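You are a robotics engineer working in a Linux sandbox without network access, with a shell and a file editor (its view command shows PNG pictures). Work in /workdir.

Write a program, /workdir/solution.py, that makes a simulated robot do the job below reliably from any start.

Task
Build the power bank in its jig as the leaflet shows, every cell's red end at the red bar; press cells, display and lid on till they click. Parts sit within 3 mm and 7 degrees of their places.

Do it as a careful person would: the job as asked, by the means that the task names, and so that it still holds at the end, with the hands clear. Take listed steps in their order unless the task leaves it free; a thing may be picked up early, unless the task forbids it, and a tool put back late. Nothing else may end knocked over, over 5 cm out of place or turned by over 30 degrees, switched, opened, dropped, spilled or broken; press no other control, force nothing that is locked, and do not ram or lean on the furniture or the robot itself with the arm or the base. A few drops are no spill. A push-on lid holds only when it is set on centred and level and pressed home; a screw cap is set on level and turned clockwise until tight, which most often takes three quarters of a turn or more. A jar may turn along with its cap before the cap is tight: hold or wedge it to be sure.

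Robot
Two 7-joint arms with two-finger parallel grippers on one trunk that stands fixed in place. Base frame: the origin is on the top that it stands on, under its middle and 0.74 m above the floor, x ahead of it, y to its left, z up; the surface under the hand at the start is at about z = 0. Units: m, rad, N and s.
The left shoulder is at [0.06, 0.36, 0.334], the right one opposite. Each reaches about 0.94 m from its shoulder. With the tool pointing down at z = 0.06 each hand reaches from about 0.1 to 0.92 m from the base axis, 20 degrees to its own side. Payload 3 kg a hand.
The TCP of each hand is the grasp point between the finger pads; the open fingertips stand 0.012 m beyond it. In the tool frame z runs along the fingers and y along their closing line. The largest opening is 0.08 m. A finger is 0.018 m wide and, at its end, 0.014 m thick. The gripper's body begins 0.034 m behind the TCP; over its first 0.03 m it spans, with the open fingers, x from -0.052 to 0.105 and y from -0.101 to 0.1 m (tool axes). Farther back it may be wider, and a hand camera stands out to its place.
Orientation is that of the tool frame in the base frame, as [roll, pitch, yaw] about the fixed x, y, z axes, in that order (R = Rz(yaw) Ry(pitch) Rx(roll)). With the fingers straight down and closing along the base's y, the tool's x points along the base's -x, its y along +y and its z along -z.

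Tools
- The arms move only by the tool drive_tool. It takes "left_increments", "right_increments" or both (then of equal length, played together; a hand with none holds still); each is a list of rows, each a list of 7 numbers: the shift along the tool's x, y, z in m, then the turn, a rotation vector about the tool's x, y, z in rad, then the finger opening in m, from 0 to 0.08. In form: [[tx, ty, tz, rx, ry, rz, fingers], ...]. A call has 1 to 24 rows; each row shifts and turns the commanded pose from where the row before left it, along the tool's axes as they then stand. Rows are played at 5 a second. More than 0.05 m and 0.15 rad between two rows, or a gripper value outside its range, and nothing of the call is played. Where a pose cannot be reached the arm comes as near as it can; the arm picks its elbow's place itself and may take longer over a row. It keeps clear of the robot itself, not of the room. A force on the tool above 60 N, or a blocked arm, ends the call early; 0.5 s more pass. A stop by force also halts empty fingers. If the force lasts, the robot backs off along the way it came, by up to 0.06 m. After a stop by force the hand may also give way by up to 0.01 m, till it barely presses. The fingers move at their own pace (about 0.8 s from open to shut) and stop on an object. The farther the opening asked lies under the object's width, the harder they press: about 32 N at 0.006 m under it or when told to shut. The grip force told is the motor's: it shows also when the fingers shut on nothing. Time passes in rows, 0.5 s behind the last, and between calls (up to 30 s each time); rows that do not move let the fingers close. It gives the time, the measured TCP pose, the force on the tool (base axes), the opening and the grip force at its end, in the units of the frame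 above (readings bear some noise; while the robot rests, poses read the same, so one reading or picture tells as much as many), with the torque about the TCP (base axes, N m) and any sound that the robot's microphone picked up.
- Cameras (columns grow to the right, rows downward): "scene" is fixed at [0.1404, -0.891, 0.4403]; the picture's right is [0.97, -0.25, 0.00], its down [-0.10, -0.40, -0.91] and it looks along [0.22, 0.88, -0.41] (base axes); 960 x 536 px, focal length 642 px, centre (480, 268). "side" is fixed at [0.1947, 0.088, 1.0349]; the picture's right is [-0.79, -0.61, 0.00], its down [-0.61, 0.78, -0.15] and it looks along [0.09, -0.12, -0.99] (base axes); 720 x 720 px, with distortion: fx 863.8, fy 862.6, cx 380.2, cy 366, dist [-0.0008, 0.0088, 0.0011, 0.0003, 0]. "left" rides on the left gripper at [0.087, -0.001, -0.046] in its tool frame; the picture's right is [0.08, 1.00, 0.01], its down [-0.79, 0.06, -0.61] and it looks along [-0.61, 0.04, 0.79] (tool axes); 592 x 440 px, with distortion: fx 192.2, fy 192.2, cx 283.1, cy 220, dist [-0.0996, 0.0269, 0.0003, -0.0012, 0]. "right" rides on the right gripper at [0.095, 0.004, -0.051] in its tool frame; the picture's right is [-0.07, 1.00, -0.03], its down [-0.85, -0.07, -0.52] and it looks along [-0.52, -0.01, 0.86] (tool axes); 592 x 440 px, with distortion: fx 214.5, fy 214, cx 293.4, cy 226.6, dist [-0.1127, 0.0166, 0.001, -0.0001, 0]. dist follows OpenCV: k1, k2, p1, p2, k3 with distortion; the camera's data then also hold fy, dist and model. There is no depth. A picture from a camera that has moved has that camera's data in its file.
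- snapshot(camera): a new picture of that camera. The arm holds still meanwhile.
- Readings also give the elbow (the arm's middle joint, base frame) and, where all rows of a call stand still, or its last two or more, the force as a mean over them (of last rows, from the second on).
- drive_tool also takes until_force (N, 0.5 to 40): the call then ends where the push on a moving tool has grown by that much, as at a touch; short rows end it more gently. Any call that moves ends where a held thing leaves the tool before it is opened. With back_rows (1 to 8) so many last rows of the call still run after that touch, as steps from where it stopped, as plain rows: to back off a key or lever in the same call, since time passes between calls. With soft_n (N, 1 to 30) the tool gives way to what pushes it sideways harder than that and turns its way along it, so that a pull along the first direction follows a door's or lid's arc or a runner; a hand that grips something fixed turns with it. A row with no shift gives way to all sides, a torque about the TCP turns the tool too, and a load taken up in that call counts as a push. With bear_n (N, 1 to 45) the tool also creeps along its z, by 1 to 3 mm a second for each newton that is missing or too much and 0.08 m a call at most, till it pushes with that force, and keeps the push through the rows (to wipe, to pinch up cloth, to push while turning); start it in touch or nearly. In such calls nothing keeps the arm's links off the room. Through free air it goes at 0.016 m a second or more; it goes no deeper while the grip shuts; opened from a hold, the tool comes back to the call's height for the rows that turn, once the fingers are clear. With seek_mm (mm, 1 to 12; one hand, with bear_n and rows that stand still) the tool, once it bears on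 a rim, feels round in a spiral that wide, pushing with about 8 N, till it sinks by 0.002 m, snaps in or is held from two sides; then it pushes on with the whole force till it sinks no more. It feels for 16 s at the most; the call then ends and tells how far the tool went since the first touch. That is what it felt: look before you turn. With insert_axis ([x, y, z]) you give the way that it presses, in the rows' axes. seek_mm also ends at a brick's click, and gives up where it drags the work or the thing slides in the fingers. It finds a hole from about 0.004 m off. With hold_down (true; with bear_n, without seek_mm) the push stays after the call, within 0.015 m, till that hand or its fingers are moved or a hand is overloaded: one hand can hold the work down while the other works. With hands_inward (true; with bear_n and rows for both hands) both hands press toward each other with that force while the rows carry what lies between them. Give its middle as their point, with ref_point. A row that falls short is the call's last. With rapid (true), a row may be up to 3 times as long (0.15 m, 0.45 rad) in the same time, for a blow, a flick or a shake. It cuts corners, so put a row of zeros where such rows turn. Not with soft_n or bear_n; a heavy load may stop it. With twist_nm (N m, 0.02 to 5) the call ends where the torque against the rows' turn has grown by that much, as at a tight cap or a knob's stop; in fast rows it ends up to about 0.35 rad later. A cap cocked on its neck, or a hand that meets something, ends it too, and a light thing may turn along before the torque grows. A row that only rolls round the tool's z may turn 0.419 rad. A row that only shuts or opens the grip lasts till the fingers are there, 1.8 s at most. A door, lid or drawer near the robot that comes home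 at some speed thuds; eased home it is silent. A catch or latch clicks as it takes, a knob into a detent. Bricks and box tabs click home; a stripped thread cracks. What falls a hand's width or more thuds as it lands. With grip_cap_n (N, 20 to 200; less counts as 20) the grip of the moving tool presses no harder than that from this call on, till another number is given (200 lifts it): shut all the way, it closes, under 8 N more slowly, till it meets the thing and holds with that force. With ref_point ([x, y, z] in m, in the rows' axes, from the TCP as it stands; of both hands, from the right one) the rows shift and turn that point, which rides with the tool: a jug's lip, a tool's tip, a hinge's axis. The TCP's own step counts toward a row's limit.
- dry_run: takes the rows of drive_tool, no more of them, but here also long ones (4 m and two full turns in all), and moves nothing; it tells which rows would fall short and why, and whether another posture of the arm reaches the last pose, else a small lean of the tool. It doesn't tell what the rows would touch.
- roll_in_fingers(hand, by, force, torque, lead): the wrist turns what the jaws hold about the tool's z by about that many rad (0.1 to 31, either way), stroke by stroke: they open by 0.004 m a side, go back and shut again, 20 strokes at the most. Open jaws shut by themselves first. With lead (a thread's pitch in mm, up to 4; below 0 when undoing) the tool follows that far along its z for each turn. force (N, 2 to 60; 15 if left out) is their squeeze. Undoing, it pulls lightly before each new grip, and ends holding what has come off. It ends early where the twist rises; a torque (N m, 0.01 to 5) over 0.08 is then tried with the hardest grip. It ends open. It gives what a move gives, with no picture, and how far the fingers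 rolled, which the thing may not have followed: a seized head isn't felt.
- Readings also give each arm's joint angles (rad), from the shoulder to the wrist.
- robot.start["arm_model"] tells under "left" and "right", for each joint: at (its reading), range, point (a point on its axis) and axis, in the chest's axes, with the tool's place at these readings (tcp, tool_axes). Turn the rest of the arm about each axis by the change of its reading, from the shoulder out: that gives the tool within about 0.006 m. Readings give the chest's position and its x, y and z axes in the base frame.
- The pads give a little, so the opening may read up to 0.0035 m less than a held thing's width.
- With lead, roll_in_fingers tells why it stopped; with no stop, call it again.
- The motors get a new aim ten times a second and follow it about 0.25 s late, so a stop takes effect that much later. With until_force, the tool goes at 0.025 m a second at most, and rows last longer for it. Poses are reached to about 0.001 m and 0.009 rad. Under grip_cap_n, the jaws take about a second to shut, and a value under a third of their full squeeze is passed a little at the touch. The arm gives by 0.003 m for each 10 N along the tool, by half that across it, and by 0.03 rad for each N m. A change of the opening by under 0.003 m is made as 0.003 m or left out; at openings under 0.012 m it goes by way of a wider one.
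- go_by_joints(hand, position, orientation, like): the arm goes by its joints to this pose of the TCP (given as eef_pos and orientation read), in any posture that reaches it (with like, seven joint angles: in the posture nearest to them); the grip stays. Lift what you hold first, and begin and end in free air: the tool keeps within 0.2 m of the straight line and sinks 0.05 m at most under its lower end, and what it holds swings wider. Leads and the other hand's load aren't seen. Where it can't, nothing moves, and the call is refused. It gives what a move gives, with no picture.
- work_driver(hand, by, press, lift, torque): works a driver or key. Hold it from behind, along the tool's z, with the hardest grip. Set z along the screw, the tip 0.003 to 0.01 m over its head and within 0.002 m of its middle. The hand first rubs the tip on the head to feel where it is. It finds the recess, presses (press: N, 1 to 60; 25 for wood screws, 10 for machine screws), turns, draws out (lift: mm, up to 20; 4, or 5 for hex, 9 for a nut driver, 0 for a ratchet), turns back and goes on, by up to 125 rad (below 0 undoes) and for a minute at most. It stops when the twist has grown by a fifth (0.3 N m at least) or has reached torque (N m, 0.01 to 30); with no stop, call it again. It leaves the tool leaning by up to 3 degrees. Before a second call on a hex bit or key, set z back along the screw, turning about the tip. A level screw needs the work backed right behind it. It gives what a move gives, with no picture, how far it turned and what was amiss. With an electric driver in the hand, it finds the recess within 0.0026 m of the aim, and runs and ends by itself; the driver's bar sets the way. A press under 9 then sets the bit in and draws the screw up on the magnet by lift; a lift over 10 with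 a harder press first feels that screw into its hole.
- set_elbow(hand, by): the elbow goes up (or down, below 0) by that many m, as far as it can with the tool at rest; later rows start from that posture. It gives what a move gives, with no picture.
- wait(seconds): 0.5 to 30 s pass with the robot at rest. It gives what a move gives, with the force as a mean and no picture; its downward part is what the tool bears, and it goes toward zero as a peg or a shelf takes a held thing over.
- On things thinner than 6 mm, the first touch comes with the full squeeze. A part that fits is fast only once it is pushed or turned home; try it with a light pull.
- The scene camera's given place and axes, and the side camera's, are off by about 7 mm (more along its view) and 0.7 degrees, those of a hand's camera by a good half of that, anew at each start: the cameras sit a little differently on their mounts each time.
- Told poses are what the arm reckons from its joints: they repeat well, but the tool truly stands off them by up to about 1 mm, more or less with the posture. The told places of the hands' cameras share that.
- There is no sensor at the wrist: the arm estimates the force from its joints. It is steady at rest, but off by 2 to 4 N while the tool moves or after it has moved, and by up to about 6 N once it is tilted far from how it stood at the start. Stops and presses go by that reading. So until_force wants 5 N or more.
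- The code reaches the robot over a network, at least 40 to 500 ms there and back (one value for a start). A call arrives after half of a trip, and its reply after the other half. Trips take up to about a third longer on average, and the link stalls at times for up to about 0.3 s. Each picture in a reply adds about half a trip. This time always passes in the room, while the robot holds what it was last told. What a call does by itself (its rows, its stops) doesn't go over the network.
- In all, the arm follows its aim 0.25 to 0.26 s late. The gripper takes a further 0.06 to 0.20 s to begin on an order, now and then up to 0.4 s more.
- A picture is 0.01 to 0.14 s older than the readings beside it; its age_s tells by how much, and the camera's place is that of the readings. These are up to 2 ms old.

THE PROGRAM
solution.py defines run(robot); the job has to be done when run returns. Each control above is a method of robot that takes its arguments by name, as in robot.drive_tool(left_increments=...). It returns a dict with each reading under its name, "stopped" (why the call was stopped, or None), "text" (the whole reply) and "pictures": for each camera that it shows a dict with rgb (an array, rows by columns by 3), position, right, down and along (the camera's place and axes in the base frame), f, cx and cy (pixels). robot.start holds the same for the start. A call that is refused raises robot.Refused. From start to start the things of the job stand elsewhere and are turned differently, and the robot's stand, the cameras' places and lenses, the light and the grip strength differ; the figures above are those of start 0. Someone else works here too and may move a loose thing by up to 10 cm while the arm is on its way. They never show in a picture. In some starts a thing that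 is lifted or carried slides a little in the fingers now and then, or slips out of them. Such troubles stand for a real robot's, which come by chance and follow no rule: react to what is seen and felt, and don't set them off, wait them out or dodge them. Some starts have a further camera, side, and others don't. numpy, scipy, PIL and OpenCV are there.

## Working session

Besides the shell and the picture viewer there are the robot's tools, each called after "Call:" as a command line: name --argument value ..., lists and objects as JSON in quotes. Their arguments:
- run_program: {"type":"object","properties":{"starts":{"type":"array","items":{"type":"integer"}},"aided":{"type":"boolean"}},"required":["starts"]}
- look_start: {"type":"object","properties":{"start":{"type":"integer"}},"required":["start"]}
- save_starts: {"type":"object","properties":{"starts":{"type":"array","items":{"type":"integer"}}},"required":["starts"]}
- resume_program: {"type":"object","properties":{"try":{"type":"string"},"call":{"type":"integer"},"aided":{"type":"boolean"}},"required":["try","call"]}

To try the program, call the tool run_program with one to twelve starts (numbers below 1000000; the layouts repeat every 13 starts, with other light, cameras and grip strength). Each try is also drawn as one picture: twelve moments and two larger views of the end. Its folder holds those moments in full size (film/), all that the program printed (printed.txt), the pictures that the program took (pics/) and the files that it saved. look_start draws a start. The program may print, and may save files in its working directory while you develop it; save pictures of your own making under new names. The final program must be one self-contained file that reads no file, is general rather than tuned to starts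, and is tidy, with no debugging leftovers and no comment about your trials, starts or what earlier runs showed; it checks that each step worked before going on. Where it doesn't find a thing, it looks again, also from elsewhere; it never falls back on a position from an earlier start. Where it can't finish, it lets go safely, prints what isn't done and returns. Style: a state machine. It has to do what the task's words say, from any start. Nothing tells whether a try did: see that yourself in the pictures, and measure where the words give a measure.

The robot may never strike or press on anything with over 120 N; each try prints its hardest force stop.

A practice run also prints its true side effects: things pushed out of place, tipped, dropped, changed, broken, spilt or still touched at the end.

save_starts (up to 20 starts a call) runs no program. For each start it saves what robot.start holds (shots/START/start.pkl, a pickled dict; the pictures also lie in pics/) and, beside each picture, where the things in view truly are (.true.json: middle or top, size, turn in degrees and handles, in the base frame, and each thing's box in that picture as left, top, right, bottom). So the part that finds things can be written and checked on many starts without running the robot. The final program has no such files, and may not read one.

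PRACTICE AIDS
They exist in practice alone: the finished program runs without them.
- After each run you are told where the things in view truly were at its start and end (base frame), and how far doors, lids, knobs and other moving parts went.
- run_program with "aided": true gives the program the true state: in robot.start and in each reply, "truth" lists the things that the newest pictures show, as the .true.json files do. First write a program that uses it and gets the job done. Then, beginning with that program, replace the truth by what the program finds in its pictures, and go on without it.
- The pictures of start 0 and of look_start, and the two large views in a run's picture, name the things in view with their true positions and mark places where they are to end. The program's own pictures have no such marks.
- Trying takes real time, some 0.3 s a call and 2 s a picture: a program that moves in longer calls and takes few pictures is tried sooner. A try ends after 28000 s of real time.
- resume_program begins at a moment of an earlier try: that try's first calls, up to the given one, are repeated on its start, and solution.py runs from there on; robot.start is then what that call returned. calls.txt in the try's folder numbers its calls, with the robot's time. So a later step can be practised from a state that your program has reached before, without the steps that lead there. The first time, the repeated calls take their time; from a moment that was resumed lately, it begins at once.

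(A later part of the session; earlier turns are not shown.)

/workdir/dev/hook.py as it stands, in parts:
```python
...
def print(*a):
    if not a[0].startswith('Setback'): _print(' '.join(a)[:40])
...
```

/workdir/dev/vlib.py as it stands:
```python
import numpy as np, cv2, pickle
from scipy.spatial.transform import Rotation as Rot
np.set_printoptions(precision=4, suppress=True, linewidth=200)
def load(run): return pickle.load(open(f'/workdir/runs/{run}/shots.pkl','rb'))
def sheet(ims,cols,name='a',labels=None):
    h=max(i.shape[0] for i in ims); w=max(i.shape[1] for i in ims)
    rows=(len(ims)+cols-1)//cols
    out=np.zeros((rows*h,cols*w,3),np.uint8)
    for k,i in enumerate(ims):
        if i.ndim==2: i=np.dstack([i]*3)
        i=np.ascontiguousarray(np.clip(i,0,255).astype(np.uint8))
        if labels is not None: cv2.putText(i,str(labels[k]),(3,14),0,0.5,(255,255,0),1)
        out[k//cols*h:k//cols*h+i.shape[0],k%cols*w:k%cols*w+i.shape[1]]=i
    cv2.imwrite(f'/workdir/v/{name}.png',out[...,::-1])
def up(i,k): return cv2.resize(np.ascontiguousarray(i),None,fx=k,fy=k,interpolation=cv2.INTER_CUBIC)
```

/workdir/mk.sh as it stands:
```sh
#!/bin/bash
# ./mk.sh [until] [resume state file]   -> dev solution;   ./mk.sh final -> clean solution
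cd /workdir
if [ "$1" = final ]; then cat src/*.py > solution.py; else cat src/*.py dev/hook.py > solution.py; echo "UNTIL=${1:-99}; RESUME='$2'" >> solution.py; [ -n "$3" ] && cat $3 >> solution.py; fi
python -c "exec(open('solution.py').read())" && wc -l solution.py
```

```bash
cd /workdir; cat dev/hook.py; cat dev/x_cling.py | tail -60
```

```text
# ======================================================================= DEV ONLY
import time, pickle, os, copy, traceback, faulthandler, resource
np.set_printoptions(precision=2, suppress=True, linewidth=220)
_LOG=None; _T0=time.time()
_print=print
def log(*a): _print(*a,file=_LOG,flush=True)
def print(*a):
    if not a[0].startswith('Setback'): _print(' '.join(a)[:40])
def show(T): return np.r_[T[:3,3],Rotation.from_matrix(T[:3,:3]).as_euler('xyz',degrees=True)]
def dshow(a,b):
    d=difference(inverse(b)@a,np.eye(4)); return np.r_[d[:3],np.degrees(d[3:])]
DROPS={}; _RNG=None
def _sabotage(k):
    j=_JOB
    if _STATE!='bring' or j.aside is not None or j.pecks or j.hold is None or not DROPS.get(j.part.kind) or len(next(v for x,v in k.items() if x.endswith('increments')))<5: return False
    DROPS[j.part.kind]-=1; return True
def SETUP(job): pass
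class Proxy:
    def __init__(s,r): s.r=r; s.start=r.start; s.Refused=r.Refused; s.n=0; s.truth=None; s.t={}
    def __getattr__(s,name):
        def call(**k):
            if name=='drive_tool' and _sabotage(k):
                key=next(x for x in k if x.endswith('increments')); rows=k[key]; i=_RNG.integers(1,len(rows)); rows=[list(x) for x in rows[:i+3]]
                for x in rows[i:]: x[6]=min(.08,_JOB.width/1000+.012)
                s.r.drive_tool(**{key:rows}); r=dict(s.r.drive_tool(**{key:[[0]*7]*3})); s.n+=2; r['stopped']='SABOTAGE: the held thing left the tool'
                log(f'    [{s.n}] sabotage left the tool at',np.round(1000*np.array(r[key.replace('increments','eef_pos')]))); return r
            t=time.time(); s.n+=1; r=getattr(s.r,name)(**k); s.t[name]=s.t.get(name,0)+time.time()-t
            if r.get('truth'): s.truth=r['truth']
            if name=='drive_tool':
                extra=[l for l in r['text'].split('\n') if not l.startswith(('left_','right_','chest','clock','left joints','right joints'))]
                extra=[l for l in extra if 'as much as was asked' not in l and not l.startswith('stops so far')]
                if extra: log(f'    [{s.n}]',' / '.join(extra)[:400])
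            if name=='go_by_joints' and s.t.get('gj')!=s.n-1: log(f'    [{s.n}] unwind from',np.array(k['like']))
            if name=='go_by_joints': s.t['gj']=s.n
            if name=='dry_run':
                bad=[f'{k}: {v}' for k,v in r.items() if 'fall short' in k]
                if bad and s.t.setdefault('bad',0)<60: s.t['bad']+=1; log(f'    [{s.n}] dry',bad[0][:200])
            return r
        return call
def _wrap(cls,name,after):
    f=getattr(cls,name)
    def g(self,*a,**k): return after(f,self,*a,**k)
    g.__name__=name; setattr(cls,name,g)
def _thing(t): return (t.kind,t.pose.copy(),t.scale)
def _unthing(kind,at,scale): return Thing(kind,at,scale,None if at[2,2]>.85 else FALLEN_SHAPES.get(kind))
def _stray(f,b,last,views,within):
    t0=time.process_time(); t=f(b,last,views,within); tr=_JOB.robot.truth or []
    c=[(np.round(1000*np.array(x['centre'])),x['tilt']) for x in tr if KIND.get(x['name'])==last.kind and all(u.kind!=last.kind or np.linalg.norm(u.middle-1000*np.array(x['centre']))>8 for u in b.parts)]
    log(f'    stray {last.kind} [{views[0].n}] within {within}:',t and t.middle,t and f'tilt {np.degrees(np.arccos(t.pose[2,2].clip(-1,1))):.0f} share {agreement(t,nearest_views(views,t.middle),b.parts)[0]:.2f}','TRUE',*[f'{a} {b}' for a,b in c],f'{time.process_time()-t0:.0f}s'); return t
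def _take(f,j,move,hand):
    log('    take',move.arm.name,f'grip {move.grip.width:.0f} at {move.grip.at[0]:.0f} cost {move.cost:.1f}',move.arm.coordinates(move.pick)); h=f(j,move,hand); log('    taken',dshow(h,move.hold),f'gap {move.arm.gap:.1f}',move.arm.force); return h
def _look(f,arm):
    r=arm.robot.snapshot(camera=arm.name); p=r['pictures'][arm.name]; v=arm.view(p); v.n=arm.robot.n; j=_JOB; _LAST[:]=_LAST[-3:]+[v]
    q={k:x for k,x in p.items() if k!='rgb'}; q['png']=cv2.imencode('.png',p['rgb'])[1]
    pickle.dump(dict(pic=q,hand=arm.name,q=arm.joints,gap=arm.gap,n=v.n,state=_STATE,kind=j.part.kind if j.part else None,step=len(STEPS)-len(j.steps),hold=j.hold,truth=r.get('truth'),
        rig=(arm.rig.error,arm.rig.camera,arm.rig.balance),things=[_thing(t) for t in j.bench.parts],part=j.part and _thing(j.part)),_VIEWS); _VIEWS.flush()
    if j.hold is not None and r.get('truth'):
        t=j.part.at(v.tool@j.hold); c=[x for x in r['truth'] if KIND.get(x['name'])==t.kind]
        if c:
            x=min(c,key=lambda x:np.linalg.norm(1000*np.array(x['centre'])-t.middle)); d=1000*np.array(x['centre'])-t.middle
            if np.abs(d).max()>1.6 or (x['tilt']>1 and t.kind!='cell'): log(f'    [{v.n}] TRUTH off',d@v.tool[:3,:3],'tilt',x['tilt'])
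    return v
KIND={'power bank shell':'shell','red contact bar':'red bar','black contact bar':'black bar','power bank board':'board','port plate':'port plate','cell strap':'strap','lamp reflector':'reflector','power button':'button','round cell':'cell','charge display':'display','power bank lid':'lid'}
_wrap(Arm,'look',_look); _wrap(Bench,'find_stray',_stray); _wrap(Job,'take_over',_take)
def _feel(f,arm,*stops,**k):
    r=f(arm,*stops,**k)
    if 'until_force' in k or 'bear_n' in k or (_STATE=='press' and k.get('stride',9)<2):
        log(f'    [{arm.robot.n}] {"seek" if "bear_n" in k else "feel"}',difference(arm.pose,raised(_JOB.seated_tool,_JOB.move.drop) if _STATE=='insert' else stops[-1])[:3],f'z {arm.pose[2,3]:.2f} F',arm.force,f'gap {arm.gap:.2f}')
    return r
_wrap(Arm,'feel',_feel)
def _home(f,arm,T,*a,**k):
    n=arm.robot.n; f(arm,T,*a,**k); log('    home',arm.robot.n-n,difference(arm.pose,T)*(1,1,1,1e3,1e3,1e3))
_wrap(Arm,'home_in',_home)
def _sight(f,j,part,views,*a,**k):
    p=part.pose; r=f(j,part,views,*a,**k); log('    sight',[v.n for v in views],dshow(part.pose,p),np.array([agreement(part,[v],j.bench.parts)[0] for v in views]),f'foot {part.corners()[:,2].min()-j.bench.level:.2f}'); return r
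_wrap(Job,'sight',_sight)
_sides=sides_mistaken
def sides_mistaken(part,views,others):
    ways = [part.at(part.pose), part.turned(np.pi * Z)]
    for way in ways: fit(way, views, stiffness((2, 2, 2), (1e-4, 1e-4, 0.1)), others=others, reaches=(2, 1.5, 1.5))
    log('    sides',_STATE,part.kind,np.array([x for w in ways for x in (agreement(w,views,others)[0],likeness(w,views,others))])); return _sides(part,views,others)
def _refit(f,j,views,*a,**k):
    B=[t for t in j.bench.built if t.kind in('shell','board')]; P=[t.pose for t in B]; r=f(j,views,*a,**k)
    if B: log('    base',[v.n for v in views],*[x for t,p in zip(B,P) for x in (dshow(t.pose,p)[[0,1,5]],round(agreement(t,views,j.bench.parts)[0],2))])
_wrap(Job,'refit_assembly',_refit)
def _inseat(f,j,part):
    r=f(j,part)
    if _STATE=='check': log('    verdict',r,np.array(j.off_seat(part)),'felt',j.felt_home,f'share {agreement(part,_LAST[-2:],j.bench.parts)[0]:.2f}')
    return r
_wrap(Job,'in_seat',_inseat); _LAST=[]
def _save(job):
    b=job.bench
    pickle.dump(dict(level=b.level,scale=b.scale,jig=_thing(b.jig),fixtures=[_thing(t) for t in b.fixtures],loose=[_thing(t) for t in b.loose],built=[_thing(t) for t in b.built],left=len(job.steps),arm=job.arms.index(job.arm),
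        arms=[({k:v for k,v in vars(a).items() if k not in('robot','rig')},vars(a.rig)) for a in job.arms],n=job.robot.n,low=b.plan.low,top=b.plan.maps[TOP].astype(np.float16)),open(f'state{job.robot.n}.pkl','wb'))
def _load(robot,path):
    d=pickle.load(open(path,'rb')); arms=iter(d['arms']); init=Arm.__init__
    def fake(a,robot,name):
        av,rv=next(arms); vars(a).update(av); a.robot=robot; a.rig=Rig(None,None); vars(a.rig).update(rv)
    Arm.__init__=fake; job=Job(robot); Arm.__init__=init; b=job.bench
    b.level,b.scale,b.jig=d['level'],d['scale'],Thing(*d['jig'])
    for k in('fixtures','loose','built'): setattr(b,k,[_unthing(*t) for t in d[k]])
    b.plan=Plan.__new__(Plan); vars(b.plan).update(maps={TOP:d['top'].astype(np.float32)},low=d.get('low',np.array(PLAN_LOW)),size=d['top'].shape,level=b.level+10,views=[])
    job.steps=STEPS[len(STEPS)-d['left']:]; job.arm=job.arms[d['arm']]; robot.n=d['n']
    return job
def run(robot):
    global _LOG,_VIEWS,_JOB,_STATE,_RNG
    _RNG=np.random.default_rng(int(sum(p['rgb'].sum() for p in robot.start.get('pictures',{}).values())))
    _LOG=open('log.txt','w'); _VIEWS=open('views.pkl','wb'); robot=Proxy(robot); faulthandler.enable(_LOG)
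    job=_JOB=Job(robot) if not RESUME else _load(robot,RESUME)
    pickle.dump({a.name:(a.rig.model,a.rig.chest) for a in job.arms},open('rigs.pkl','wb'))
    def state(f,j):
        global _STATE
        _STATE=f.__name__
        if _STATE=='next_step' and j.bench.jig:
            _save(j); log(f'== step {len(STEPS)-len(j.steps)} {j.steps[0].kind if j.steps else ""} call {robot.n} t {time.time()-_T0:.0f} cpu {time.process_time():.0f} mb {resource.getrusage(0).ru_maxrss//1024}')
            if len(STEPS)-len(j.steps)>=UNTIL: return None
        h=j.hold
        try: r=f(j)
        except (Setback,robot.Refused) as e: log(f'  !! {_STATE} [{robot.n}]',e); raise
        except Exception: log(f'  !! {_STATE} [{robot.n}] the code EXCEPTION',traceback.format_exc()); _print('EXCEPTION'); raise
        if _STATE=='survey':
            log(f'  scale {j.bench.scale:.4f} level {j.bench.level:.2f}','missing',[k for k in KIT if j.bench.missing(k)],[(t.kind,t.pose[:2,3].round()) for t in j.bench.fixtures[3:]],show(j.bench.jig.pose))
        elif _STATE=='approach' and j.move: log('  approach',j.arm.name,f'grip {j.move.grip.width:.0f} at {j.move.grip.at[0]:.0f} cost {j.move.cost:.1f} drop {j.move.drop:.1f}',j.move.pick[:3,3].round(),j.arm.coordinates(j.move.pick)[[3,4,6]],j.arm.coordinates(j.move.place)[[3,4,6]])
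        elif _STATE=='grasp' and j.hold is not None: log('  grasp',f'gap-width {j.arm.gap-j.part.scale*j.move.grip.width:.2f} hold',show(DOWN@j.hold))
        elif h is not None and j.hold is not None and h is not j.hold: log(' ',_STATE,'hold change',difference(j.hold,h)*(1,1,1,57.3,57.3,57.3))
        elif _STATE not in('next_step','insert','press','check','start'): log(' ',_STATE,'->',r and r.__name__)
        return r
    names=[n for n in list(vars(Job))]; names=names[names.index('start'):]
    for n in names:
        if not n.startswith('_'): _wrap(Job,n,state)
    if RESUME: job.start=job.next_step
    SETUP(job)
    try: job.run()
    except Exception: log(traceback.format_exc()); raise
    finally: log('END left',len(job.steps),'calls',robot.n,f't {time.time()-_T0:.0f}',{k:round(v) for k,v in robot.t.items()})
import numpy as np
from scipy.spatial.transform import Rotation
def run(robot):
    r=robot.start; R=Rotation.from_euler('xyz',r['right_orientation']).as_matrix()
    print(r['right_eef_pos'],r['right_finger_gap'],R[:,2].round(2))
    def mv(d,n,gap,**k):
        r=robot.drive_tool(right_increments=[[*(np.array(d)/n/1000@R).round(4).tolist(),0,0,0,gap/1000]]*n,**k)
        print(d,gap,r['right_eef_pos'],r['right_wrist_force'],r['right_finger_gap'],bool(r['stopped']))
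    snap=lambda: robot.snapshot(camera='right')
    TACTIC(mv,snap)
```

```bash
cd /workdir; sed -n 130,393p src/f_bench.py
```

```text
    def find_parts(self, plan):
        """Adds those of the missing parts that the plan's pictures show upright and clear of the others."""
        for kind in filter(self.missing, KIT):
            self.blank_known(plan, self.built + self.loose)
            level = self.level + (7 if kind in ("board", "strap") else 4)
            for thing, share in sightings(kind, plan, (self.scale,), level, self.parts, self.missing(kind) + 8):
                if self.missing(kind) and share > 0.25:
                    near = nearest_views(plan.views, thing.middle)
                    slide_lengthwise(thing, near, self.parts)
                    thing.pose = levelled(best_fit([thing], near, self.parts)[0])
                    self.loose += [thing] * int(self.credit(thing, plan.views) > SURE)

    def find_stray(self, last, views, within):
        """A lost part as the pictures show it, on any face and on top of other things too; None if they don't."""
        plans, rated = [Plan(views, self.level + height) for height in (5, 15, 25, 35)], []
        for plan in plans:
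            self.blank_known(plan, [thing for thing in self.parts if thing.kind == last.kind])
        for found in strays(last, plans, within, self.parts):
            settle(found, near := nearest_views(views, found.middle), self.parts)
            thing = Thing(found.kind, found.pose, found.scale, None if found.upright else FALLEN_SHAPES.get(found.kind))
            if self.credit(thing, views) > SURE:
                squarely = not thing.leans or abs(thing.pose[2, 2]) < 0.01
                rated.append((evidence(found, near, self.parts) * (1 + 0.1 * squarely), thing))
        return max(rated, key=lambda entry: entry[0], default=(0, None))[1]

    def forget_moved(self, views):
        """Strikes off the loose things that the pictures should show and don't."""
        for thing in list(self.loose):
            near = [view for view in nearest_views(views, thing.middle, 3) if unit(view.eye - thing.middle)[2] > 0.8]
            share, count = agreement(thing, near, self.parts)
            if share < 0.25 and count > 0.7 * agreement(thing, near)[1]:
                self.loose.remove(thing)

    def in_the_way(self, part):
        """The loose things that lie where a part is to come down."""
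        points = part.place(skin([(part.shape.low - 3, part.shape.high + (3, 3, 15))], 3))
        points = np.r_[points, part.place(np.c_[(spots := area(*part.shape.high[:2])), np.full(len(spots), 4)])]
        return [thing for thing in self.loose if thing.distances(points).min() < 0]

    def free_places(self, part, suits=bool):
        """Poses, well apart, in which a part can be laid on the bare top and then suits, the handiest first."""
        bare = self.plan.maps[TOP] > 0.5
        laid = part if part.fallen else part.at(pose(turn=heading(part.pose[:3, 0]) * Z))
        laid = part.at(pose(-np.r_[laid.middle[:2], laid.corners()[:, 2].min()]) @ laid.pose)
        half = np.maximum(part.shape.size / 2 + 8, 28)
        footprint = laid.place(part.shape.middle + skin([(-half, half)], 9)) * (1, 1, 0)
        spots, given = self.plan.bare_spots(10), [part.middle]
        cramped = sum(np.maximum(310 - np.linalg.norm(spots - foot.pose[:3, 3], axis=1), 0) for foot in self.fixtures[1:3])
        remote = np.linalg.norm((spots - (330, np.clip(part.middle[1], -250, 250), 0)) * (2, 1, 0), axis=1)
        for spot in spots[np.argsort(remote + 5 * cramped)]:
            for turn in (0, 0.7, -0.7, 1.4, -1.4) if np.linalg.norm(given - spot, axis=1).min() > 60 else ():
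                shift = pose((*spot[:2], self.level), turn * Z)
                at, under = shift @ laid.pose, carry(shift, footprint)
                if bare[self.plan.index(under[:, :2])].all() and self.clearance(under + 9 * Z, part) > 8 and suits(part.at(at)):
                    given.append(spot)
                    yield at
                    break


# --------------------------------------------------------------------------------- grips and seats

# Where the fingertips end, the line they close along, the part's width there, the room left on each side,
# how much the grip is frowned on, how far the hand may be rolled, and the side of the part that it comes from.
Grip = namedtuple("Grip", "at across width room cost roll side", defaults=[0, 1, Z])
POOR = 5    # the cost of a grip that is a last resort
BAR_GRIPS = [Grip((x, 0, BAR[2] - 4.8), Y, 2 * BAR[1], 6, abs(x) / 40) for x in (0, 20, -20, 36, -36, 54, -54)]
GRIPS = {
    "shell": [Grip((bay_x(bay), y, 6.5), X, PITCH + 2 * RIB[0], 1.8, abs(y) / 9 + abs(bay - 3))
              for bay, y in ((3, 0), (3, 9), (3, -9), *itertools.product((3, 4, 1), (18, -18)))]
             + [Grip((LEDGE[0] - 3.5, 0, 5.2), X, 9, 1.8, POOR + 2)],
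    "red bar": BAR_GRIPS,
    "black bar": BAR_GRIPS,
    "board": [Grip((13, np.mean(SOCKET[2:4]), 5.0), Y, SOCKET[3] - SOCKET[2] + 2 * SOCKET[4], 3)],
    "port plate": [Grip((0, 0, PLATE[2] - 4.8), X, 2 * PLATE[0], 6, roll=0.12),
                   Grip((0, 0, PLATE[2] - 6), Y, 2 * PLATE[1], 4, 3, roll=0)],
    "cell": [Grip((0, 0, z), Y, 2 * CELL[1], 4, z / 6) for z in (1.5, 4)]
            + [Grip((0, y, -3), X, 2 * CELL[0], 3, 1.2 + abs(y) / 40) for y in (0, 14, -14, 26, -26)],
    "strap": [Grip((x, 0, z), Y, 2 * STRAP[1], 3, abs(x) / 40 + z + 0.8) for x in (0, 20, -20) for z in (-0.8, 0.9)],
    "button": [Grip((0, 0, BUTTON[1] - depth), Y, 2 * BUTTON[0], room, 5.8 - depth) for depth, room in ((5.8, 3), (4.2, 3), (2.6, 2))],
    "reflector": [Grip((0, 0, REFLECTOR[1] - depth), Y, 2 * REFLECTOR[0], room, 8 - 2 * depth) for depth, room in ((4, 3), (2.3, 2))],
    "display": [Grip((0, 0, DISPLAY[2] - 3), Y, 2 * DISPLAY[1], 3), Grip((0, 0, DISPLAY[2] - 4), X, 2 * DISPLAY[0], 3, 0.5),
                Grip((0, 0, DISPLAY[2] - 2), Y, 2 * DISPLAY[1], 2, 4)],
    "lid": [Grip((0, 0, HANDLE[3] - depth), Y, 2 * HANDLE[2], room, 4 - depth) for depth, room in ((4, 6), (0, 4))],
}
# Grips on parts that have fallen over. They leave the top free for the other hand.
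RESCUE_BAR = [Grip((x, 0.35 * way, BAR[2] / 2), Z, BAR[2], 3, abs(abs(x) - 45) / 10, 0, way * Y)
              for way in (1, -1) for x in (45, -45, 58, -58, 30, -30)]
RESCUE_GRIPS = {
    "red bar": RESCUE_BAR,
    "black bar": RESCUE_BAR,
    "port plate": [Grip((0.35 * way, 0, z), Y, 2 * PLATE[1], 3, (4 - z) / 7, 0, way * X) for way in (1, -1) for z in (4, -2)],
    "button": [Grip((-2.5, 0, -2.5), Y, 2 * BUTTON[0], 3, side=X), Grip((0, 0, 5), Y, 2 * BUTTON[0], 3, side=-Z)],
    "reflector": [Grip((-3, 0, -4.5), Y, 2 * REFLECTOR[0], 3, side=X), Grip((0, 0, 4), Y, 2 * REFLECTOR[0], 3, side=-Z)],
    "display": [Grip((way * (DISPLAY[0] - 6), 0, -4.5), Y, 2 * DISPLAY[1], 3, side=way * X) for way in (1, -1)]
               + [Grip((0, way * (DISPLAY[1] - 7), -4.5), X, 2 * DISPLAY[0], 3, side=way * Y) for way in (1, -1)]
               + [Grip((0, 0, 4), Y, 2 * DISPLAY[1], 3, side=-Z), Grip((0, 0, 4), X, 2 * DISPLAY[0], 3, side=-Z)],
}
# Turns about the tool's x and y, and how far off the middle the part lies till the fingers close and sweep it there.
LEANS = [(0, 0, 0), (0, 0.2, 0), (0, 0.35, 0), (0, 0.5, 0), (0.12, 0, 0), (0, 0.62, 0), (0, 0.75, 0), (0.2, 0, 0),
         (0.28, 0, 0), (0.35, 0, 0), (0.42, 0, 0)]
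SKEW_LEANS = LEANS + [(roll, way * pitch, 0) for roll, pitch in ((0.2, 0.35), (0.2, 0.75), (0.42, 0.2)) for way in (1, -1)]
ROUGH_LEANS = SKEW_LEANS + [(0, pitch, sweep) for pitch in (0, 0.5, 0.75, 0.85, 0.92) for sweep in (14, -14, 28, -28)]
SQUARE_LEANS = [lean for lean in LEANS if lean[0] == 0]

# Turns that leave a part as it was.
SPINS = [pose(turn=turn * Z) for turn in turns(360, 10)]
SAME = {"cell": [pose(turn=turn * Y) for turn in (0, 0.3, -0.3, 0.6, -0.6, 0.9, -0.9)], "button": SPINS,
        "reflector": SPINS, "strap": SPINS[::18], "display": SPINS[::18]}

# A part, the part it sits in and where, how far above its seat it can first touch, and how far above it may end.
Step = namedtuple("Step", "kind base at entry slack")
STEPS = [Step("shell", "jig", (0, 0, 0), 7, 2.5),
         Step("red bar", "shell", (BAYS_X, 34.1, SHELL[4]), 11, 5.5),
         Step("black bar", "shell", (BAYS_X, -34.1, SHELL[4]), 11, 5.5),
         Step("board", "shell", (66.5, 0, LEDGE[4]), 6, 2.3),
         Step("port plate", "shell", (90.2, 0, SHELL[4]), 11, 5.5),
         *[Step("cell", "shell", (bay_x(bay), 0, SHELL[4] + CELL[0]), 17, 4.5) for bay in range(6)],
         Step("strap", "shell", (BAYS_X, 0, SHELL[4] + 2 * CELL[0]), 3, 1.5),
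         Step("display", "board", (*DISPLAY_AT, BOARD[2]), 3, 1.5),
         Step("reflector", "board", (*LAMP_AT, BOARD[2]), 3, 1.7),
         Step("button", "board", (*SWITCH_AT, SWITCH[1]), 6, 2.2),
         Step("lid", "shell", (0, 0, SHELL[2]), 15, 2.8)]
# Where the parts that click home are pressed, and with what gap between the fingers.
PRESSES = {"cell": [((0, 0, CELL[0]), 22)], "display": [((0, 0, DISPLAY[2]), 0)],
           "lid": [((0, 0, HANDLE[4]), 0), ((-68, 0, LID[2]), 40), ((68, 0, LID[2]), 52)]}
CELL_REST = 6.0     # how far above its seat a cell lies till it is pressed
LET_GO = 2.0        # how far each finger opens to leave a part

# A way to move a part: the tool's poses at both ends, the part's pose in the tool's axes,
# and how far above its seat the fingers have to let go.
Move = namedtuple("Move", "cost arm grip pick place hold drop")


def topples(part):
    """Whether a part may fall over when it is set down as it stands."""
    return part.kind in ("red bar", "black bar", "port plate") and not part.fallen


def tool_in(grip, scale, flip, roll, pitch, sweep):
    """The tool's pose in the axes of the gripped part. The more it leans, the nearer to their corner the pads grip."""
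    pivot = pose(scale * np.array(grip.at) + 3 * grip.side)
    pivot[:3, :3] = np.c_[np.cross(grip.side, flip * grip.across), flip * grip.across, -grip.side]
    return pivot @ pose(turn=(roll, pitch, 0)) @ pose((6 * pitch, sweep, 3 - TIP))


def pinches(part):
    """Grips from straight above on a fallen part, however it lies. Those that end above its widest place are poor."""
    up, shape, grips = part.pose[2, :3], part.shape, []
    for along in np.eye(3)[np.abs(up) < 0.7]:
        across, section = unit(np.cross(up, along)), shape.size * (1 - along)
        width, height = np.abs(across) @ section, np.abs(up) @ section
        widest = height / 2 if part.kind in ROUND and along[2] else (np.abs(up) * section)[np.abs(across).argmax()]
        shifts = (0, 0.25, -0.25, 0.45, -0.45) if along @ shape.size > 18 else {0, 0.3 * np.sign(round(3 * up @ along))}
        depths = {min(depth, height - 1.5) for depth in (2.5, widest + 1.5, height / 2 + 1.5, height) if depth >= 2.5 or depth == height}
        for shift, depth in itertools.product(shifts, depths):
            at = shape.middle + shift * along * shape.size + (height / 2 - depth) * up
            grips.append(Grip(at, across, width, 3, abs(shift) + 1 - depth / height + POOR * (depth < widest), 0.12, up))
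    return [grip for grip in grips if part.scale * grip.width < WIDEST - 8]


def bite(part, grip):
    """How far the part reaches in between the fingers."""
    return part.scale * ((np.where(CORNERS, part.shape.high, part.shape.low) - grip.at) @ grip.side).max()


def opening_for(grip, scale):
    return min(scale * grip.width + 2 * grip.room, WIDEST)


def moves(bench, arms, part, seat, leans=LEANS, grips=None, hands=()):
    """Ways to take a part, to a seat if one is given, with the hand clear of everything else; roomy, upright ones first."""
    def at_pick(tool, grip):
        points = hand_points(opening_for(grip, part.scale))
        room = min(bench.clearance(carry(backed(tool, back), points), part, hands) for back in (0, 12))
        room = room if room < 0.8 or part.distances(carry(tool, points)).min() > 0.3 else 0
        return (np.inf if room < 0.8 else 0.3 * max(0, 1 - room / 4)), 0

    def at_seat(tool, grip):
        points = carry(tool, hand_points(part.scale * grip.width + LET_GO))
        drop, most = (CELL_REST, 11) if part.kind == "cell" else (0, 2)
        while drop < most and (room := bench.clearance(points + drop * Z, part)) < 0.1:
            drop += max(0.1 - room, 0.2, drop / 12)
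        return (np.inf if drop >= most else 0.1 * drop), drop

    def options(at, tool, grip, judge):
        found = {arm: [] for arm in arms}
        for same in SAME.get(part.kind, SPINS[:1]):
            placed = at @ same @ tool
            strains = {arm: arm.strain(placed) for arm in arms}
            cost, drop = judge(placed, grip) if min(strains.values()) < 1 else (np.inf, 0)
            for arm in arms:
                if strains[arm] < 1 and cost < np.inf:
                    found[arm].append((cost + strains[arm] + 2 * angle_between(placed[:3, 2], -Z), placed, drop))
        return {arm: sorted(entries, key=lambda entry: entry[0]) for arm, entries in found.items()}

    def good(move):
        return move.grip.cost < POOR and not move.arm.cramped(move.pick)

    grips, known, poor = grips or (pinches(part) if part.fallen else GRIPS[part.kind]), {}, []
    for rank, (roll, pitch, sweep) in enumerate(leans):
        found = []
        usable = [grip._replace(room=grip.room + abs(sweep)) for grip in grips if roll <= grip.roll]
        for grip, flip, sign in itertools.product(usable, (1, -1), (1, -1) if roll or pitch else (1,)):
            picks = options(part.pose, tool_in(grip, part.scale, flip, sign * roll, sign * pitch, sweep), grip, at_pick)
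            if any(picks.values()):
                square = tool_in(grip, part.scale, flip, 0, sign * pitch, 0)
                places = picks if seat is None else known.get(square.tobytes()) or options(seat, square, grip, at_seat)
                known[square.tobytes()] = places
                for arm in arms:
                    cost = rank + grip.cost + max(0, -arm.side * part.middle[1]) / 150
                    found += [Move(cost + first + second, arm, grip, pick, place, inverse(square), drop)
                              for first, pick, _ in picks[arm][:6] for second, place, drop in places[arm][:1]]
        found.sort(key=lambda move: move.cost)
        poor += [move for move in found if not good(move)][:10]
        yield from [move for move in found if good(move)][:10]
    yield from sorted(poor, key=lambda move: move.cost)


def meeting_pose(bench, giver, grip):
    """Where a fallen part is held out: with the gripped side toward its own arm and the top toward the other."""
    outward, up = unit(grip.side - Z), X if grip.side[2] else unit(grip.side + Z)
    at = pose((380, 0, bench.level + (200 if grip.side[2] else 130)))
    at[:3, :3] = np.c_[giver.side * Y, Z, giver.side * X] @ np.array([outward, up, np.cross(outward, up)])
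    return at


def takeovers(bench, taker, part, seat, offer, margin=5):
    """Ways to take a part on to its seat from the hand that holds it out."""
    giver = hand_at(offer.place, part.scale * offer.grip.width, margin)
    return moves(bench, [taker], part, seat, SQUARE_LEANS, GRIPS[part.kind], [giver])


def rescues(bench, arms, part, seat):
    """Ways to pick up a fallen part and to hold it out so that the other hand can take it, the best first."""
    found = []
    for arm, grip in itertools.product(arms, RESCUE_GRIPS[part.kind]):
        if part.pose[2, :3] @ grip.side > 0.3:
            found += itertools.islice(moves(bench, [arm], part, meeting_pose(bench, arm, grip), ROUGH_LEANS, [grip]), 6)
    rated = []
    for offer in sorted(found, key=lambda move: move.cost)[:14]:
        onward = takeovers(bench, arms[offer.arm is arms[0]], part.at(offer.place @ offer.hold), seat, offer, 7.5)
        rated += [offer._replace(cost=offer.cost + move.cost) for move in itertools.islice(onward, 1)]
    yield from sorted(rated, key=lambda move: move.cost)


def drags(bench, arms, part):
    """Ways to set the shut fingertips down on a part and to draw it to where it can be gripped."""
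    def clear(points, shift, start, least):
        return all(bench.clearance(points + share * shift, part) > least for share in np.linspace(start, 1, 12))

    def frees(shift):
        there, points = part.at(pose(0.8 * shift) @ part.pose), part.place(skin(part.shape.solids, 3))
        return clear(points + Z, shift, 0.1, -0.3) and any(moves(bench, arms, there, None, LEANS[:4]))

    up = part.pose[2, :3]
    above = part.shape.middle + (np.abs(up) @ part.shape.size / 2 + 5) * up
    touches = [Grip(above + off * np.cross(up, across), across, 0, 0, abs(off) / 6, side=up)
               for across in circle(1)[:1 if part.kind in ROUND and part.upright else 6] @ part.pose[:2, :3] for off in (0, 6, -6)]
    shifts = list(itertools.islice(filter(frees, (np.r_[way, 0] for far in (22, 36, 50, 75) for way in circle(far))), 6))
    for move in moves(bench, arms, part, None, SKEW_LEANS, touches) if shifts else ():
        hand = carry(move.pick, hand_points(0))
        for shift in [shift for shift in shifts if clear(hand + (1 - part.distances(hand).min()) * Z, shift, 0, 0.8)][:1]:
            yield move._replace(place=pose(shift) @ move.pick)
```

```bash
cd /workdir; grep -A14 "step 5 cell" runs/037_start138/log.txt | cut -c1-220 | head -40; echo; for f in runs/03[27]_start*/log.txt; do echo -n "$f: "; grep -m1 "scale" $f | cut -c1-28 | tr '\n' ' '; awk '/step [0-9]+ cell/{c=1} /step [0-9]+ strap/{c=0} c&&/approach/{printf "%s/%s ", $4,$10}' $f; echo; done
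```

```text
== step 5 cell call 344 t 517 cpu 41 mb 281
    sight [348, 351] [ 1.43 12.08  0.48  0.   -0.   -0.63] [0.84 0.94] foot 5.07
    sight [348, 351, 354] [-0.01  0.01 -0.07  0.   -0.    0.02] [0.84 0.93 0.79] foot 5.00
    home 2 [ 0.44  0.23 -0.31  2.46 -1.84  3.97]
  approach left grip 65 at 0 cost 1.0 drop 7.0 [416.  77.  23.] [-0.   -0.   -1.67] [ 0.    0.   -1.66]
    [357] feel [-0.47  0.33  0.23] z 23.69 F [ 3.  -0.9  1.1] gap 76.60
  grasp gap-width -0.77 hold [  0.25   0.   -14.02   0.     0.    -0.  ]
  bring hold change [ 0.01  0.2  -0.   -0.    0.    0.12]
    home 4 [-0.23  0.41 -0.1  -1.57 -1.59  5.77]
    [368] feel [ 0.17 -0.29 -0.21] z 36.69 F [1.4 0.7 3.3] gap 68.00
    [374] feel [ 0.19 -0.43 10.7 ] z 43.18 F [ 3.2 -0.4 -0.2] gap 21.80
    [375] feel [0.51 0.   0.8 ] z 41.48 F [ 2.1 -1.4  0.7] gap 21.80
    [376] feel [ 0.82 -0.83  1.9 ] z 40.09 F [ 4.6 -0.6  2.5] gap 21.80
    [377] heard: snap
    [377] feel [ 0.71 -0.65  2.11] z 37.79 F [ 3.1 -0.9  6.8] gap 21.60

runs/032_start122/log.txt:   scale 0.9614 level -7.99 m 65/6.5 65/6.5 65/6.5 65/6.0 18/9.8 18/9.8 
runs/032_start123/log.txt:   scale 1.0538 level -10.02  65/7.0 65/7.0 65/7.0 65/7.0 65/6.0 65/7.0 
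runs/032_start124/log.txt:   scale 0.9528 level -8.06 m 65/6.5 65/6.0 65/6.5 65/6.5 65/7.7 18/9.7 
runs/032_start125/log.txt:   scale 1.0612 level -4.37 m 65/7.1 65/7.1 65/7.1 65/7.1 65/7.1 65/7.1 
runs/032_start126/log.txt:   scale 0.9773 level -2.54 m 65/6.5 65/6.5 65/6.5 65/6.5 18/9.1 18/9.9 
runs/032_start127/log.txt:   scale 1.0546 level -8.10 m 65/7.0 65/7.0 65/7.0 65/7.0 18/9.8 / 65/6.0 18/10.7 
runs/032_start128/log.txt:   scale 0.9877 level -6.14 m 65/6.5 65/6.5 65/6.5 65/6.5 65/6.5 18/10.0 
runs/032_start129/log.txt:   scale 0.9805 level -2.11 m 65/6.5 65/6.5 65/6.5 65/6.5 65/6.5 18/9.9 
runs/032_start130/log.txt:   scale 0.9955 level -0.26 m 65/6.5 65/6.5 65/6.5 65/6.5 18/9.3 / 65/6.0 18/10.1 
runs/032_start131/log.txt:   scale 1.0434 level -5.76 m 65/7.0 65/7.0 65/7.0 65/6.0 65/7.0 65/7.0 
runs/032_start132/log.txt:   scale 0.9552 level -3.17 m 65/6.5 65/6.5 65/6.5 65/6.5 18/9.8 / 18/6.0 65/6.5 
runs/032_start133/log.txt:   scale 0.9974 level -6.74 m 65/6.5 65/6.5 65/6.5 18/9.3 65/6.0 the/ / 65/6.0 18/10.1 
runs/037_start134/log.txt:   scale 1.0588 level -10.00  65/7.0 65/7.0 65/7.0 65/7.0 65/7.0 18/10.8 
runs/037_start135/log.txt:   scale 0.9619 level -7.96 m 65/6.5 65/6.5 65/6.5 65/6.0 18/9.8 18/9.8 
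runs/037_start136/log.txt:   scale 1.0535 level -9.99 m 65/7.1 65/7.1 65/7.1 65/7.1 65/7.1 65/7.6 
runs/037_start137/log.txt:   scale 0.9527 level -7.87 m 65/6.5 65/6.5 65/6.0 65/6.5 18/9.8 65/7.7 
runs/037_start138/log.txt:   scale 1.0616 level -4.46 m 65/7.0 65/7.0 65/7.0 65/7.0 65/7.0 65/7.0 
runs/037_start139/log.txt:   scale 0.9765 level -2.83 m 65/6.5 65/6.5 65/6.5 out/as the/of 18/9.1 65/6.5 / [0.83/ 14/0.0 / 65/6.0 18/9.9 
runs/037_start146/log.txt:   scale 0.9969 level -6.51 m 65/6.5 65/6.5 65/6.5 18/9.3 65/6.0 65/6.0 
runs/037_start147/log.txt:   scale 1.0584 level -10.15  65/7.1 65/7.1 65/7.1 65/7.1 65/7.1 18/10.8 
```

```bash
cd /workdir; cat > dev/x_bars.py <<'E'
import numpy as np
from scipy.spatial.transform import Rotation
def run(robot):
    r=robot.start; R=Rotation.from_euler('xyz',r['left_orientation']).as_matrix()
    def extra(r): return ' / '.join(l for l in r['text'].split('\n') if not l.startswith(('left_','right_','chest','clock')))[:200]
    print(r['left_eef_pos'],r['left_finger_gap'],r['left_wrist_force'],r['left_wrist_torque'],extra(r))
    def mv(d,n,gap,**k):
        r=robot.drive_tool(left_increments=[[*(np.array(d)/n/1000@R).round(4).tolist(),0,0,0,gap/1000]]*n,**k)
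        print(d,round(gap,1),r['left_eef_pos'],r['left_wrist_force'],r['left_finger_gap'],r.get('heard'),bool(r['stopped']))
    def snap():
        robot.snapshot(camera='left'); t=robot.snapshot(camera='scene').get('truth') or []
        print('   ',[(x['name'][:5],np.round(1000*np.array(x['centre'])).tolist(),x['tilt']) for x in t if 'contact' in x['name']])
    TACTIC(mv,snap,1000*r['left_finger_gap'])
E
cat dev/x_bars.py > solution.py; cat >> solution.py <<'E'
def TACTIC(mv,snap,g):
    snap(); mv((0,0,0),2,g+4.8); snap(); mv((0,0,6),1,g+4.8); snap(); mv((0,0,16),3,g+4.8); snap(); mv((0,0,0),1,22); snap()
E
```

```text
(no output)
```

Call:
resume_program --try "048_start190" --call 386 --aided true

```text
start 190: the program ran to its end; ended at 509 s after 14 calls; force stops 0; side effects: the hand isn't clear of pb cell1; picture: runs/049_start190/film.png
truly, at the start (base frame, m): power bank shell middle [0.457, -0.075, 0.008], turned -90.0 degrees; red contact bar middle [0.525, 0.123, 0.009], turned -95.0 degrees; black contact bar middle [0.483, 0.127, 0.009], turned -95.0 degrees; power bank board middle [0.383, -0.238, 0.013], turned -95.0 degrees; port plate middle [0.245, -0.24, 0.011], turned -5.0 degrees; cell strap middle [0.303, -0.279, 0.009], turned -95.0 degrees; lamp reflector middle [0.434, -0.415, 0.001], turned -93.0 degrees; power button middle [0.548, -0.295, 0.003], turned -126.0 degrees; round cell middle [0.457, 0.266, 0.005], turned -131.0 degrees; round cell middle [0.409, 0.134, 0.01], turned -95.0 degrees; round cell middle [0.404, 0.079, 0.01], turned -95.0 degrees; round cell middle [0.337, 0.289, 0.005], turned -75.0 degrees; round cell middle [0.123, 0.15, 0.005], turned 18.0 degrees; round cell middle [0.176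, 0.073, 0.005], turned 17.0 degrees; power bank lid middle [0.259, -0.412, 0.014], turned -58.0 degrees; leaflet middle [0.643, 0.011, 0.129], turned -94.0 degrees
truly, at the end (base frame, m): power bank shell middle [0.322, -0.071, 0.016], turned -95.0 degrees; red contact bar middle [0.398, -0.053, -0.003], turned -95.0 degrees; black contact bar middle [0.244, -0.038, -0.003], turned -95.0 degrees; power bank board middle [0.316, -0.141, 0.019], turned -96.0 degrees; port plate middle [0.314, -0.165, 0.017], turned -95.0 degrees; cell strap middle [0.303, -0.279, 0.009], turned -95.0 degrees; lamp reflector middle [0.434, -0.415, 0.001], turned -93.0 degrees; power button middle [0.548, -0.295, 0.003], turned -126.0 degrees; round cell middle [0.457, 0.266, 0.005], turned -131.0 degrees; round cell middle [0.327, -0.01, 0.023], turned -95.0 degrees; round cell middle [0.329, 0.014, 0.016], turned -95.0 degrees; round cell middle [0.337, 0.289, 0.005], turned -75.0 degrees; round cell middle [0.123, 0.15, 0.005], turned 18.0 degrees; round cell middle [0.176, 0.073, 0.005], turned 17.0 degrees; power bank lid middle [0.259, -0.412, 0.014], turned -58.0 degrees; parts mat middle [0.408, 0.134, 0.001], turned -95.0 degrees
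[0.3278, -0.0107, 0.037] 0.0678 [-0.3, 0.3, 2.6] [0.02, -0.05, -0.01] left joints allow a turn about the tool's z of: [3.665, -3.665]
    [('red c', [398.0, -53.0, -3.0], 90), ('black', [244.0, -38.0, -3.0], 90)]
(0, 0, 0) 72.6 [0.3276, -0.0107, 0.0356] [-1.3, -0.8, 0.7] 0.0728 None False
    [('red c', [398.0, -53.0, -3.0], 90), ('black', [244.0, -38.0, -3.0], 90)]
(0, 0, 6) 72.6 [0.3272, -0.0105, 0.0414] [-0.7, -0.9, -0.3] 0.0728 None False
    [('red c', [398.0, -53.0, -3.0], 90), ('black', [244.0, -38.0, -3.0], 90)]
(0, 0, 16) 72.6 [0.3272, -0.0102, 0.0576] [0.0, 0.1, -1.5] 0.0728 None False
    [('red c', [398.0, -53.0, -3.0], 90), ('black', [244.0, -38.0, -3.0], 90)]
(0, 0, 0) 22 [0.3272, -0.0104, 0.0574] [0.0, 0.2, -1.3] 0.0222 None False
    [('red c', [398.0, -53.0, -3.0], 90), ('black', [244.0, -38.0, -3.0], 90)]
```

```bash
cd /workdir; ls runs/049_start190/film; cat dev/x_bars.py > solution.py; cat >> solution.py <<'E'
def TACTIC(mv,snap,g):
    snap()
    for i in range(10):
        mv((0,0,-1.5),1,0,until_force=6); snap()
E
```

```text
00_0s.png
01_22s.png
02_45s.png
03_80s.png
04_127s.png
05_162s.png
06_207s.png
07_257s.png
08_318s.png
09_442s.png
10_503s.png
11_509s.png
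```

Call:
resume_program --try "048_start190" --call 385 --aided true

```text
start 190: the program ran to its end; ended at 513 s after 32 calls; force stops 0; side effects: pb cell1 is still touched; picture: runs/050_start190/film.png
truly, at the start (base frame, m): power bank shell middle [0.457, -0.075, 0.008], turned -90.0 degrees; red contact bar middle [0.525, 0.123, 0.009], turned -95.0 degrees; black contact bar middle [0.483, 0.127, 0.009], turned -95.0 degrees; power bank board middle [0.383, -0.238, 0.013], turned -95.0 degrees; port plate middle [0.245, -0.24, 0.011], turned -5.0 degrees; cell strap middle [0.303, -0.279, 0.009], turned -95.0 degrees; lamp reflector middle [0.434, -0.415, 0.001], turned -93.0 degrees; power button middle [0.548, -0.295, 0.003], turned -126.0 degrees; round cell middle [0.457, 0.266, 0.005], turned -131.0 degrees; round cell middle [0.409, 0.134, 0.01], turned -95.0 degrees; round cell middle [0.404, 0.079, 0.01], turned -95.0 degrees; round cell middle [0.337, 0.289, 0.005], turned -75.0 degrees; round cell middle [0.123, 0.15, 0.005], turned 18.0 degrees; round cell middle [0.176, 0.073, 0.005], turned 17.0 degrees; power bank lid middle [0.259, -0.412, 0.014], turned -58.0 degrees; leaflet middle [0.643, 0.011, 0.129], turned -94.0 degrees
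truly, at the end (base frame, m): power bank shell middle [0.322, -0.071, 0.016], turned -95.0 degrees; red contact bar middle [0.398, -0.053, -0.003], turned -95.0 degrees; black contact bar middle [0.244, -0.038, -0.003], turned -95.0 degrees; power bank board middle [0.316, -0.141, 0.019], turned -96.0 degrees; port plate middle [0.314, -0.166, 0.017], turned -95.0 degrees; cell strap middle [0.303, -0.279, 0.009], turned -95.0 degrees; lamp reflector middle [0.434, -0.415, 0.001], turned -93.0 degrees; power button middle [0.548, -0.295, 0.003], turned -126.0 degrees; round cell middle [0.457, 0.266, 0.005], turned -131.0 degrees; round cell middle [0.328, -0.01, 0.023], turned -95.0 degrees; round cell middle [0.33, 0.014, 0.016], turned -95.0 degrees; round cell middle [0.337, 0.289, 0.005], turned -75.0 degrees; round cell middle [0.123, 0.15, 0.005], turned 18.0 degrees; round cell middle [0.176, 0.073, 0.005], turned 17.0 degrees; power bank lid middle [0.259, -0.412, 0.014], turned -58.0 degrees; parts mat middle [0.408, 0.134, 0.001], turned -95.0 degrees
[0.328, -0.0106, 0.0493] 0.0678 [-0.1, -0.5, 0.3] [-0.02, 0.01, 0.04] left joints allow a turn about the tool's z of: [3.665, -3.491]
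    [('red c', [398.0, -53.0, -3.0], 90), ('black', [244.0, -38.0, -3.0], 90)]
(0, 0, -1.5) 0 [0.3279, -0.0106, 0.0479] [0.2, 0.3, -0.3] 0.0678 None False
    [('red c', [398.0, -53.0, -3.0], 90), ('black', [244.0, -38.0, -3.0], 90)]
(0, 0, -1.5) 0 [0.328, -0.0105, 0.0463] [0.7, -0.1, 0.5] 0.0678 None False
    [('red c', [398.0, -53.0, -3.0], 90), ('black', [244.0, -38.0, -3.0], 90)]
(0, 0, -1.5) 0 [0.3278, -0.0105, 0.0449] [0.0, 0.1, 1.7] 0.0678 None False
    [('red c', [398.0, -53.0, -3.0], 90), ('black', [244.0, -38.0, -3.0], 90)]
(0, 0, -1.5) 0 [0.3278, -0.0107, 0.0432] [0.4, -1.1, -0.1] 0.0678 None False
    [('red c', [398.0, -53.0, -3.0], 90), ('black', [244.0, -38.0, -3.0], 90)]
(0, 0, -1.5) 0 [0.3279, -0.0105, 0.0419] [0.7, -0.9, 1.6] 0.0678 None False
    [('red c', [398.0, -53.0, -3.0], 90), ('black', [244.0, -38.0, -3.0], 90)]
(0, 0, -1.5) 0 [0.3279, -0.0103, 0.04] [-0.4, 0.0, 0.6] 0.0678 None False
    [('red c', [398.0, -53.0, -3.0], 90), ('black', [244.0, -38.0, -3.0], 90)]
(0, 0, -1.5) 0 [0.3279, -0.0104, 0.0381] [-1.3, 0.4, 0.8] 0.0678 None False
    [('red c', [398.0, -53.0, -3.0], 90), ('black', [244.0, -38.0, -3.0], 90)]
(0, 0, -1.5) 0 [0.3277, -0.0104, 0.0373] [-0.5, -0.8, 1.2] 0.0678 None False
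    [('red c', [398.0, -53.0, -3.0], 90), ('black', [244.0, -38.0, -3.0], 90)]
(0, 0, -1.5) 0 [0.3278, -0.0105, 0.0369] [-1.0, -0.7, 3.6] 0.0678 None False
    [('red c', [398.0, -53.0, -3.0], 90), ('black', [244.0, -38.0, -3.0], 90)]
(0, 0, -1.5) 0 [0.328, -0.0106, 0.0362] [-1.8, 0.1, 5.6] 0.0678 None False
    [('red c', [398.0, -53.0, -3.0], 90), ('black', [244.0, -38.0, -3.0], 90)]
```

```bash
cd /workdir; cat dev/x_bars.py > solution.py; cat >> solution.py <<'E'
def TACTIC(mv,snap,g):
    snap()
    for i in range(4):
        mv((0,0,0),8,0); snap()
E
```

```text
(no output)
```

Call:
resume_program --try "048_start190" --call 381 --aided true

```text
start 190: the program ran to its end; ended at 504 s after 14 calls; force stops 0; side effects: pb cell1 is still touched; picture: runs/051_start190/film.png
truly, at the start (base frame, m): power bank shell middle [0.457, -0.075, 0.008], turned -90.0 degrees; red contact bar middle [0.525, 0.123, 0.009], turned -95.0 degrees; black contact bar middle [0.483, 0.127, 0.009], turned -95.0 degrees; power bank board middle [0.383, -0.238, 0.013], turned -95.0 degrees; port plate middle [0.245, -0.24, 0.011], turned -5.0 degrees; cell strap middle [0.303, -0.279, 0.009], turned -95.0 degrees; lamp reflector middle [0.434, -0.415, 0.001], turned -93.0 degrees; power button middle [0.548, -0.295, 0.003], turned -126.0 degrees; round cell middle [0.457, 0.266, 0.005], turned -131.0 degrees; round cell middle [0.409, 0.134, 0.01], turned -95.0 degrees; round cell middle [0.404, 0.079, 0.01], turned -95.0 degrees; round cell middle [0.337, 0.289, 0.005], turned -75.0 degrees; round cell middle [0.123, 0.15, 0.005], turned 18.0 degrees; round cell middle [0.176, 0.073, 0.005], turned 17.0 degrees; power bank lid middle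 [0.259, -0.412, 0.014], turned -58.0 degrees; leaflet middle [0.643, 0.011, 0.129], turned -94.0 degrees
truly, at the end (base frame, m): power bank shell middle [0.322, -0.07, 0.016], turned -95.0 degrees; red contact bar middle [0.398, -0.053, -0.003], turned -95.0 degrees; black contact bar middle [0.244, -0.038, -0.003], turned -95.0 degrees; power bank board middle [0.316, -0.14, 0.019], turned -96.0 degrees; port plate middle [0.314, -0.165, 0.017], turned -95.0 degrees; cell strap middle [0.303, -0.279, 0.009], turned -95.0 degrees; lamp reflector middle [0.434, -0.415, 0.001], turned -93.0 degrees; power button middle [0.548, -0.295, 0.003], turned -126.0 degrees; round cell middle [0.457, 0.266, 0.005], turned -131.0 degrees; round cell middle [0.328, -0.009, 0.048], turned -95.0 degrees; round cell middle [0.329, 0.014, 0.016], turned -95.0 degrees; round cell middle [0.337, 0.289, 0.005], turned -75.0 degrees; round cell middle [0.123, 0.15, 0.005], turned 18.0 degrees; round cell middle [0.176, 0.073, 0.005], turned 17.0 degrees; power bank lid middle [0.259, -0.412, 0.014], turned -58.0 degrees; parts mat middle [0.408, 0.134, 0.001], turned -95.0 degrees
[0.3275, -0.0101, 0.0613] 0.0678 [0.6, -0.1, 1.1] [-0.11, 0.23, 0.03] taken
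    [('red c', [398.0, -53.0, -3.0], 90), ('black', [244.0, -38.0, -3.0], 90)]
(0, 0, 0) 0 [0.3276, -0.01, 0.0613] [0.7, -0.2, 1.0] 0.0678 None False
    [('red c', [398.0, -53.0, -3.0], 90), ('black', [244.0, -38.0, -3.0], 90)]
(0, 0, 0) 0 [0.3276, -0.01, 0.0613] [0.6, 0.1, 1.1] 0.0678 None False
    [('red c', [398.0, -53.0, -3.0], 90), ('black', [244.0, -38.0, -3.0], 90)]
(0, 0, 0) 0 [0.3276, -0.01, 0.0613] [0.6, -0.1, 1.1] 0.0678 None False
    [('red c', [398.0, -53.0, -3.0], 90), ('black', [244.0, -38.0, -3.0], 90)]
(0, 0, 0) 0 [0.3276, -0.01, 0.0613] [0.8, -0.1, 1.3] 0.0678 None False
    [('red c', [398.0, -53.0, -3.0], 90), ('black', [244.0, -38.0, -3.0], 90)]
```

```bash
cd /workdir/dev; ls ../runs/051_start190/pics | head; python - <<'E'
import cv2,glob,numpy as np
from vlib import sheet
fs=[glob.glob(f'/workdir/runs/048_start190/pics/{p}_*.png')[0] for p in (366,369,376,381)]+sorted(glob.glob('/workdir/runs/051_start190/pics/*_left.png'))[-2:-1]+[glob.glob('/workdir/runs/048_start190/pics/400_*.png')[0]]
sheet([cv2.imread(f)[...,::-1].copy() for f in fs],3,labels=[f[14:17]+f[-13:-4] for f in fs])
E
```

```text
423_left.json
423_left.png
424_left.json
424_left.png
426_scene.json
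426_scene.png
428_left.json
428_left.png
429_scene.json
429_scene.png
```

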